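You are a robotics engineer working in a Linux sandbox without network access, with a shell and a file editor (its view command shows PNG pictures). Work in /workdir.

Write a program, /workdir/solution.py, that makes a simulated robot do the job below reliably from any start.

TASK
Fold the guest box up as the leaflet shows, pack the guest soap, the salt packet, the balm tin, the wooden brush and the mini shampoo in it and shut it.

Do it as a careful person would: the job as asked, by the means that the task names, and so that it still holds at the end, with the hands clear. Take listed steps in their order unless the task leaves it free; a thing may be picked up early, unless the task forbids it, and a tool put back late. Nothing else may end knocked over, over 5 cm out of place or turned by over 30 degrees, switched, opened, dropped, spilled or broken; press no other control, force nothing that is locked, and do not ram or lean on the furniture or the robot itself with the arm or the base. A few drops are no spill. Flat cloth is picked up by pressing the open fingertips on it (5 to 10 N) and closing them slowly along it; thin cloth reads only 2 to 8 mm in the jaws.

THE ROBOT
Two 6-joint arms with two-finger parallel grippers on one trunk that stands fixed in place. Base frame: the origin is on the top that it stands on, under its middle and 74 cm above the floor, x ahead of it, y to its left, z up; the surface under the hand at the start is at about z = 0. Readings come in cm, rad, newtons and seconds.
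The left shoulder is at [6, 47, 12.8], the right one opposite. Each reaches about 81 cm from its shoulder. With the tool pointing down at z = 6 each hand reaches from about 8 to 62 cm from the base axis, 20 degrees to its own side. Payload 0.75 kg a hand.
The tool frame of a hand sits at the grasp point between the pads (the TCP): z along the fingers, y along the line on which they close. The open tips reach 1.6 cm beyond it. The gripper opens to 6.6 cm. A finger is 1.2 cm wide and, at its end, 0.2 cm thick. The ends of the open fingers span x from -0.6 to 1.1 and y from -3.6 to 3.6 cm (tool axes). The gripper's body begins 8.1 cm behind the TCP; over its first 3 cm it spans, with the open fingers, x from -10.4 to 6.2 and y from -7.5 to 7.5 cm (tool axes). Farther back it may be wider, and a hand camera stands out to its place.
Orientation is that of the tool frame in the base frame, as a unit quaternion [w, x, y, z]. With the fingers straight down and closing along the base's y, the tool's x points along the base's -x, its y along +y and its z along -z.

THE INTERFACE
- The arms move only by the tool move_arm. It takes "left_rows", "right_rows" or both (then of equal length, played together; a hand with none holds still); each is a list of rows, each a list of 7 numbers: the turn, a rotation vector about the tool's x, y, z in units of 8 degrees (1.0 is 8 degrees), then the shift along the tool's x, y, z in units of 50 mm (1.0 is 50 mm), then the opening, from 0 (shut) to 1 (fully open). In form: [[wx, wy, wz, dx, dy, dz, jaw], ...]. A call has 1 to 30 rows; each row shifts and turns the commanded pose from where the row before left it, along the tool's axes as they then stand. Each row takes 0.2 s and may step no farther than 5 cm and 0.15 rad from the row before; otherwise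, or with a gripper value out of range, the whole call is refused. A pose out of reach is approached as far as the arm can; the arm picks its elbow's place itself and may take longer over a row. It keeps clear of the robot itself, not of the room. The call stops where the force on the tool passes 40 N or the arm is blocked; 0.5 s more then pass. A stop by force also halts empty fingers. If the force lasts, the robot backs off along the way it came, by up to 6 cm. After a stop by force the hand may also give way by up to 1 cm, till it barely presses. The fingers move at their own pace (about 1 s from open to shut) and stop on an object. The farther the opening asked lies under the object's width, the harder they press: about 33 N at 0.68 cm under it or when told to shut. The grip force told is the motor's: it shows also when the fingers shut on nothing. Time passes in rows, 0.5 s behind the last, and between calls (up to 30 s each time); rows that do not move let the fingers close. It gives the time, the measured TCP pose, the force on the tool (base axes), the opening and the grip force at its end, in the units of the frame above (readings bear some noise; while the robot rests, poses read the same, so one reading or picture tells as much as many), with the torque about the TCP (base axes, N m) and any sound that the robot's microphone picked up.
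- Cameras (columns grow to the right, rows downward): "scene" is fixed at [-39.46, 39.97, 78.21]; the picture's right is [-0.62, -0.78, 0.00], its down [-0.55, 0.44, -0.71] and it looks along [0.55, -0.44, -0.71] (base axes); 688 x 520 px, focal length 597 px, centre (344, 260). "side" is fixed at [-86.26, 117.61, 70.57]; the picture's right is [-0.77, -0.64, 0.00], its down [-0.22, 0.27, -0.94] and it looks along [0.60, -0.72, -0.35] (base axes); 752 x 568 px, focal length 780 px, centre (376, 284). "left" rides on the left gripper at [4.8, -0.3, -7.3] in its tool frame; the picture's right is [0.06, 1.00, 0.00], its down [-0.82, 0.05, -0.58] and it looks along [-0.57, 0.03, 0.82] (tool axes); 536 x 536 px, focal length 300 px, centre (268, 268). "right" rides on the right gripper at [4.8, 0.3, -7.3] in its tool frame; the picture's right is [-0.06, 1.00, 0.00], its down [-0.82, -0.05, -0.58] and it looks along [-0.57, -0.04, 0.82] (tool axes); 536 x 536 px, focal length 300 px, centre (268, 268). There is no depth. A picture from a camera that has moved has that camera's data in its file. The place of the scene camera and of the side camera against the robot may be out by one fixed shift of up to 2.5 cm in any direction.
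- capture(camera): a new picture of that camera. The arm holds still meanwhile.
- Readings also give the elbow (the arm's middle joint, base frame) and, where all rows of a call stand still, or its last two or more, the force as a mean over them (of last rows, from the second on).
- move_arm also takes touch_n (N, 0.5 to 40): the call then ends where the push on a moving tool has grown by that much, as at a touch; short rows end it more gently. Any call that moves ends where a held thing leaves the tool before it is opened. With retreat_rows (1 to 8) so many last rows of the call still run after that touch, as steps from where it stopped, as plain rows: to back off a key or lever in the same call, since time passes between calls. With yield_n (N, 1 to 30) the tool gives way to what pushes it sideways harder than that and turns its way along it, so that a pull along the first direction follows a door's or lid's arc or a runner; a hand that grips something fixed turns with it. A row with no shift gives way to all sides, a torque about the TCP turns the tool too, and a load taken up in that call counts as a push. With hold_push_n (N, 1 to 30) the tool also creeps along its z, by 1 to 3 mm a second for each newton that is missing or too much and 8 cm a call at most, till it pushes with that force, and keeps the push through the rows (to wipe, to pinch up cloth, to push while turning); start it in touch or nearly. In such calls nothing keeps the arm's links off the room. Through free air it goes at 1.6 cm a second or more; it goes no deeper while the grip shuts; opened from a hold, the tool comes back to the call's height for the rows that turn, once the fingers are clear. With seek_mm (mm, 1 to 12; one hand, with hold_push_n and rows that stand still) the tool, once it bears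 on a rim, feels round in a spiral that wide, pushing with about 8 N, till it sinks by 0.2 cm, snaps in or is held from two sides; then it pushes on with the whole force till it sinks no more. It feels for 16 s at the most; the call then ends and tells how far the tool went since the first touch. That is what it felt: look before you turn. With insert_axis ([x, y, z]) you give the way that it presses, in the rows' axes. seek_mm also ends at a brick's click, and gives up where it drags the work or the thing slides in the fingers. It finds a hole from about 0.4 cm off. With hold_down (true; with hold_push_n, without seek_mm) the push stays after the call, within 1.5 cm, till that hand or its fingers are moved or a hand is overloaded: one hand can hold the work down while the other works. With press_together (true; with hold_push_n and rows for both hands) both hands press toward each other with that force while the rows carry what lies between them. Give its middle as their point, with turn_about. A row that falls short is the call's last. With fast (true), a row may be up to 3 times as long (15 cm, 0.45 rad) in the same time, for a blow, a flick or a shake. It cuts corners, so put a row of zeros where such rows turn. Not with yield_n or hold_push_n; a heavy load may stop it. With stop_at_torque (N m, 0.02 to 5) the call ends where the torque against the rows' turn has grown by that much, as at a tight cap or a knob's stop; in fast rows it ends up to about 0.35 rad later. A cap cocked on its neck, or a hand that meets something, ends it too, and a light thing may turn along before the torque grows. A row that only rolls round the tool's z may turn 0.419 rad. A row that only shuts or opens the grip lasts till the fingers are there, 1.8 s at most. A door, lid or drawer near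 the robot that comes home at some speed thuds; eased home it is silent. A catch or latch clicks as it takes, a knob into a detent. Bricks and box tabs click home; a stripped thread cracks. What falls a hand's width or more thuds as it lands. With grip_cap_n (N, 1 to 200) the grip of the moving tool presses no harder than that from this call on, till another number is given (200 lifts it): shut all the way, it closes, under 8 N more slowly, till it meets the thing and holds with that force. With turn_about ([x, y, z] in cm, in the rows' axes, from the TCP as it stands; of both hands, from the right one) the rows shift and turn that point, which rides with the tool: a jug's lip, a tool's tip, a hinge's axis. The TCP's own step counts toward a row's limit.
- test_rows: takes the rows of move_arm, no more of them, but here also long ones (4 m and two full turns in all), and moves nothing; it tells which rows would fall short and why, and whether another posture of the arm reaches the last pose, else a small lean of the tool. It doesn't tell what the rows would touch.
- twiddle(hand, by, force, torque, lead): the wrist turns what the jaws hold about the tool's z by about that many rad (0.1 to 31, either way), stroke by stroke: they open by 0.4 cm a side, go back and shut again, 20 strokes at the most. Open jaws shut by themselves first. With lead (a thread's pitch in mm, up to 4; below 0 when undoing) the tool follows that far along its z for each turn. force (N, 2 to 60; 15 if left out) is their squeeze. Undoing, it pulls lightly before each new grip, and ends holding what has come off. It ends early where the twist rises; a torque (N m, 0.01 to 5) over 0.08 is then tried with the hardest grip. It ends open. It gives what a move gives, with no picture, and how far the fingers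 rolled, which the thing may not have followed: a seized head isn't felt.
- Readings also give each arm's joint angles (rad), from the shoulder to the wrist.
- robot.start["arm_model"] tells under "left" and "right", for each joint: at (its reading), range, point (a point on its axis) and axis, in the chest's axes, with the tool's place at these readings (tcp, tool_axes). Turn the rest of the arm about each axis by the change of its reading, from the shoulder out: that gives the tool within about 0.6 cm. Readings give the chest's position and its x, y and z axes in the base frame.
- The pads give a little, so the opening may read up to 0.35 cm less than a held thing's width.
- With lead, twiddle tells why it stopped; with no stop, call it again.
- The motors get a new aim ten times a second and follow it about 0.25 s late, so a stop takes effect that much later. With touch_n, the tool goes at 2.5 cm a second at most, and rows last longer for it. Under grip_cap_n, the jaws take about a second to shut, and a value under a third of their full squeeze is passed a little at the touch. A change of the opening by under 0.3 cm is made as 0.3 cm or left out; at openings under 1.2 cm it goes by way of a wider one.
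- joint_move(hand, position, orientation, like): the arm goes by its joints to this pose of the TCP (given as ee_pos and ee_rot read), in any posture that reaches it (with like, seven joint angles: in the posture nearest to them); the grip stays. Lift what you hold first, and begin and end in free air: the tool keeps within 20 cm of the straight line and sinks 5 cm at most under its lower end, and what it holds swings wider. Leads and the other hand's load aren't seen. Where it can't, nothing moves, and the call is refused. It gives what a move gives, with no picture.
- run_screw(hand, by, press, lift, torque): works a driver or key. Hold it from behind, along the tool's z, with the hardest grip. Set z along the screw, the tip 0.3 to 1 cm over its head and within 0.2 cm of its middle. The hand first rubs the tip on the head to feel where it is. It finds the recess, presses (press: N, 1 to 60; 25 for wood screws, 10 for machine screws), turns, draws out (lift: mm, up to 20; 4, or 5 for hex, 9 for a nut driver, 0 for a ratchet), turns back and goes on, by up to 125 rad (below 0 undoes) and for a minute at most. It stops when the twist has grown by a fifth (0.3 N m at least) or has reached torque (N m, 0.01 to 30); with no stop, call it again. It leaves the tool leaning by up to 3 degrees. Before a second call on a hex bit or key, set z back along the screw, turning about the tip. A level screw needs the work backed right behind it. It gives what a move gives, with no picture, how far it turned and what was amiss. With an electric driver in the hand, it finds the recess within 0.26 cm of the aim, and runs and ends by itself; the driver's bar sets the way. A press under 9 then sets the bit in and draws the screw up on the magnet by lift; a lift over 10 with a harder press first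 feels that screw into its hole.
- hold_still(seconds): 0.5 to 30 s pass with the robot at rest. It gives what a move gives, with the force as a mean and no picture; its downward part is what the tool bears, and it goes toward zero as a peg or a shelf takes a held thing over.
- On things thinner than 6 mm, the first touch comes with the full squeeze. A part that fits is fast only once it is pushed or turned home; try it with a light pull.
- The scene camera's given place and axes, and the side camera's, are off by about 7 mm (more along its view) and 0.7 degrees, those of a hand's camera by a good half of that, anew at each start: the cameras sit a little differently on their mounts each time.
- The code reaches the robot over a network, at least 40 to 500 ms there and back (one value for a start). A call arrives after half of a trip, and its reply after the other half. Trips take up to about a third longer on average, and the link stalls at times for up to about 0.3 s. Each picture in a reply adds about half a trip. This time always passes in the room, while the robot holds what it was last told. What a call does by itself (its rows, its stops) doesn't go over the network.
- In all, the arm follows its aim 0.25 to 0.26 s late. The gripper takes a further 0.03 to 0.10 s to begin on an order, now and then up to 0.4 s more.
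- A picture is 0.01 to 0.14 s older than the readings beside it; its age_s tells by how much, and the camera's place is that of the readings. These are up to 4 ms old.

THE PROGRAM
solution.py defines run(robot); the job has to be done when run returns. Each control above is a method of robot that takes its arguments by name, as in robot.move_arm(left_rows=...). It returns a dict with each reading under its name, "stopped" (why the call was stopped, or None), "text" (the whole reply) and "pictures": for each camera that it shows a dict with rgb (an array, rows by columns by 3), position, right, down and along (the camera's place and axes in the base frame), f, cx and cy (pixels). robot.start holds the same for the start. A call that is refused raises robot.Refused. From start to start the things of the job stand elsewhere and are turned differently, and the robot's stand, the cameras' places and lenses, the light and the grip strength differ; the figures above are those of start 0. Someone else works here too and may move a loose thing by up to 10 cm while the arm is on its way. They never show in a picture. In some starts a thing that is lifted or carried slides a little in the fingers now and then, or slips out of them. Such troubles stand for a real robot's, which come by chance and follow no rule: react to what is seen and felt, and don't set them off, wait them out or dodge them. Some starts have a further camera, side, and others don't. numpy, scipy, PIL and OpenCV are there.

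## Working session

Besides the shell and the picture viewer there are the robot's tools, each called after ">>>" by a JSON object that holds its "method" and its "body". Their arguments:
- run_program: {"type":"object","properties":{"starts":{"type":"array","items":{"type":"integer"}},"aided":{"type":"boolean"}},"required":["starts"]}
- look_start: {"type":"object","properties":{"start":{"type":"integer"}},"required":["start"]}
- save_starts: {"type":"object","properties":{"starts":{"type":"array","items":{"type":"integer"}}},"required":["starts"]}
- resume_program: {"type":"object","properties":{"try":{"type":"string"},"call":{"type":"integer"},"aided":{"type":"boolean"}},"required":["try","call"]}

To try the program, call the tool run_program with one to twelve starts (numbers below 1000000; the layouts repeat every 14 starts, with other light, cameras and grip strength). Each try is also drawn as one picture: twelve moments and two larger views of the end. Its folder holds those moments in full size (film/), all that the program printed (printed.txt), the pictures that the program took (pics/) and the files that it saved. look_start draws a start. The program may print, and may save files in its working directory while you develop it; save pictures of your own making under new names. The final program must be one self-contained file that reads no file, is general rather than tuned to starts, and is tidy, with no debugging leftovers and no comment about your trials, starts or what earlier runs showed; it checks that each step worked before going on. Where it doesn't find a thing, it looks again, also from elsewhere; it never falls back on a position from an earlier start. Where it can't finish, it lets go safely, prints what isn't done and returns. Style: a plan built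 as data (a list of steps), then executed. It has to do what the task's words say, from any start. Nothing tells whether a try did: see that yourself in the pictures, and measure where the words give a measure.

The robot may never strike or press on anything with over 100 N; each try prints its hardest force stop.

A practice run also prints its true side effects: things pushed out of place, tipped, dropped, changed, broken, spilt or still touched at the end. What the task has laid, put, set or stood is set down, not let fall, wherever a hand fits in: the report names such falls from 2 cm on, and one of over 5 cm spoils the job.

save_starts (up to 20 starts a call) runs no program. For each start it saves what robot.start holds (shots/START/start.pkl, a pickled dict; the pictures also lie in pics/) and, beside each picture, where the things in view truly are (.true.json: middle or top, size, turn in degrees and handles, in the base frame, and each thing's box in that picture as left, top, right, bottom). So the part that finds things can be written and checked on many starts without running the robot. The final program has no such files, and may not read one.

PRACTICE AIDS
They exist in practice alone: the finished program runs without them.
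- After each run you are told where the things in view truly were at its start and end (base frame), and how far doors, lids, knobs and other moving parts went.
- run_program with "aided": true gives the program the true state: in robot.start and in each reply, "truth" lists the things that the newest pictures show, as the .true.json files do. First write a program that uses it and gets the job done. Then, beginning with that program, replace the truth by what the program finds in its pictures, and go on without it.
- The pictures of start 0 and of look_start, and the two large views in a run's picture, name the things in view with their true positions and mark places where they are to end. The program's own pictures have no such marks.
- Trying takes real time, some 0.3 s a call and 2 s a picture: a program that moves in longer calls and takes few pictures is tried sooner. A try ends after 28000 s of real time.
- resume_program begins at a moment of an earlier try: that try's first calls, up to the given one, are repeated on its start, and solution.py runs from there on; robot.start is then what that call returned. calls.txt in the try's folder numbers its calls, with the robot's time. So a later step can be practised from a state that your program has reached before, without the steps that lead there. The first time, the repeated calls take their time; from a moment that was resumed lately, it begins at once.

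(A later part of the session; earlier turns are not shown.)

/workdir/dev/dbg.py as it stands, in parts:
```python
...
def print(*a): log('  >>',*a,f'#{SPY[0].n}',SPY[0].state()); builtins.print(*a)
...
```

```bash
cd /workdir && cat src/*.py | cmp - solution.py && cat old/src11/*.py | cmp - solution.py && echo same && wc -l solution.py && grep -n -i -E "open\(|pickle|imread|imwrite|truth|debug|start [0-9]|run [0-9]|try [0-9]" solution.py | head -20; ls runs | grep '^135'; cat runs/135_start114/printed.txt | tail -40
```

```text
same
1754 solution.py
135_start111
135_start112
135_start113
135_start114
135_start115
135_start116
135_start117
135_start118
135_start119
135_start120
roll the front wall over the ears and lock it: the right hand missed the card
pack the wooden brush: the left arm was stopped
shut the lid: the right hand meets nothing
shut the lid: the right hand meets nothing
shut the lid: the right hand meets nothing
shut the lid: the right hand meets nothing
shut the lid: the right hand meets nothing
shut the lid: the right hand meets nothing
shut the lid: the right hand meets nothing
Not done: shut the lid
```

View /workdir/runs/135_start114/film.png

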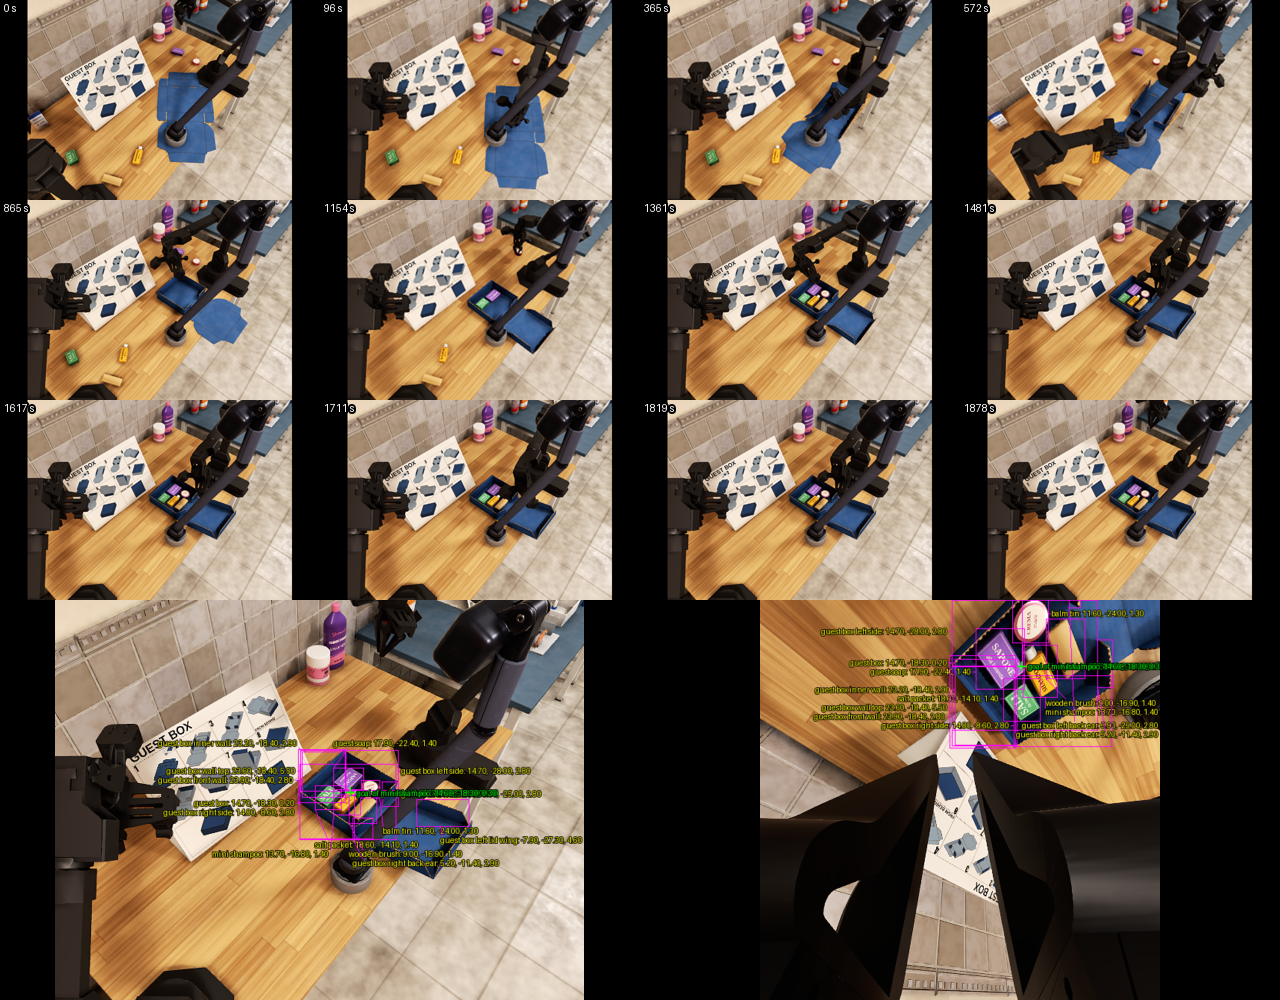

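View /workdir/runs/135_start115/film.png

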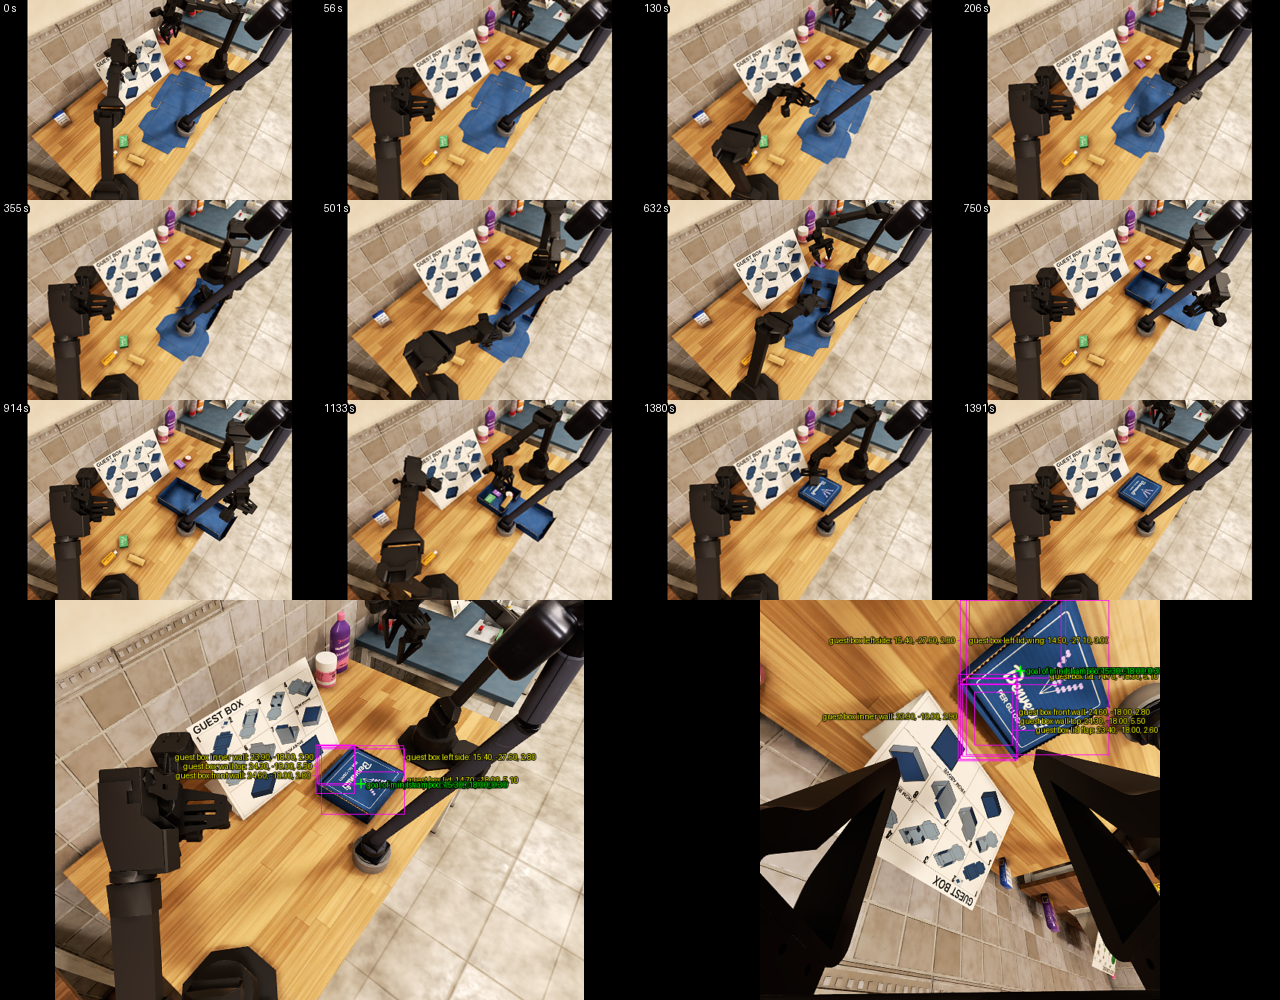

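```bash
cd /workdir && ls runs/135_start111/film | tail -5; python3 - <<'E'
import glob
from PIL import Image, ImageDraw
ims=[]
for s in range(111,121):
    fs=sorted(glob.glob(f'runs/135_start{s}/film/*.png'))
    fs=[f for f in fs if Image.open(f).size[0]!=Image.open(f).size[1]]
    print(s,fs[-1])
    im=Image.open(fs[-1]).convert('RGB'); w,h=im.size
    im=im.crop((int(w*.3),int(h*.15),int(w*.85),int(h*.8))).resize((380,340))
    ImageDraw.Draw(im).text((5,5),str(s),fill=(255,0,0)); ims.append(im)
M=Image.new('RGB',(380*5,680))
for i,im in enumerate(ims): M.paste(im,(380*(i%5),340*(i//5)))
M.save('/tmp/ends135.png')
E
```

```text
07_722s.png
08_882s.png
09_1057s.png
10_1275s.png
11_1285s.png
111 runs/135_start111/film/11_1285s.png
112 runs/135_start112/film/11_1277s.png
113 runs/135_start113/film/11_1293s.png
114 runs/135_start114/film/11_1878s.png
115 runs/135_start115/film/11_1391s.png
116 runs/135_start116/film/11_1342s.png
117 runs/135_start117/film/11_1538s.png
118 runs/135_start118/film/11_1246s.png
119 runs/135_start119/film/11_1222s.png
120 runs/135_start120/film/11_1193s.png
```

View /tmp/ends135.png

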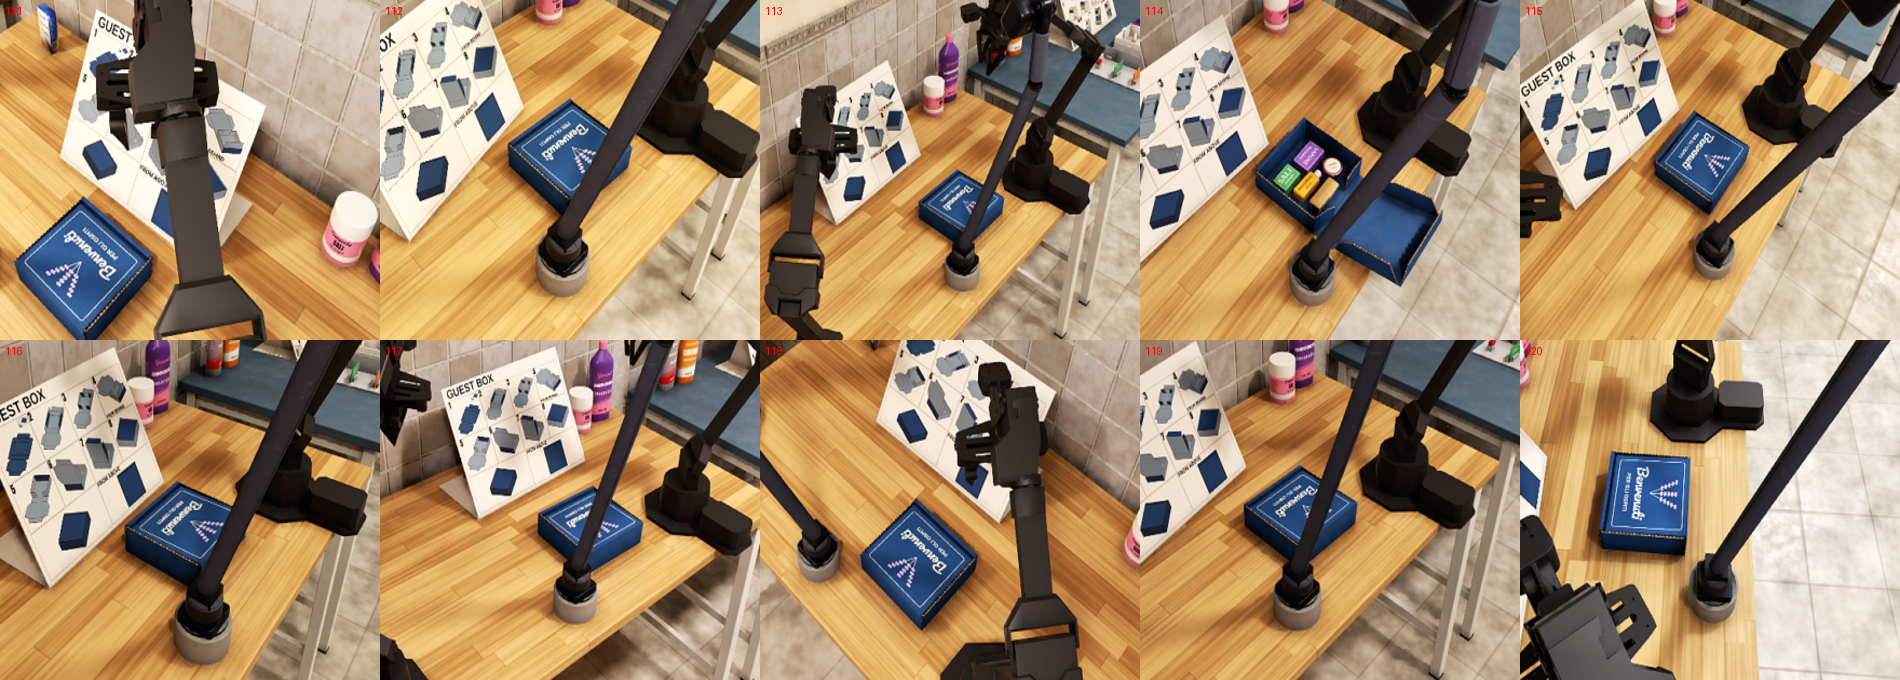

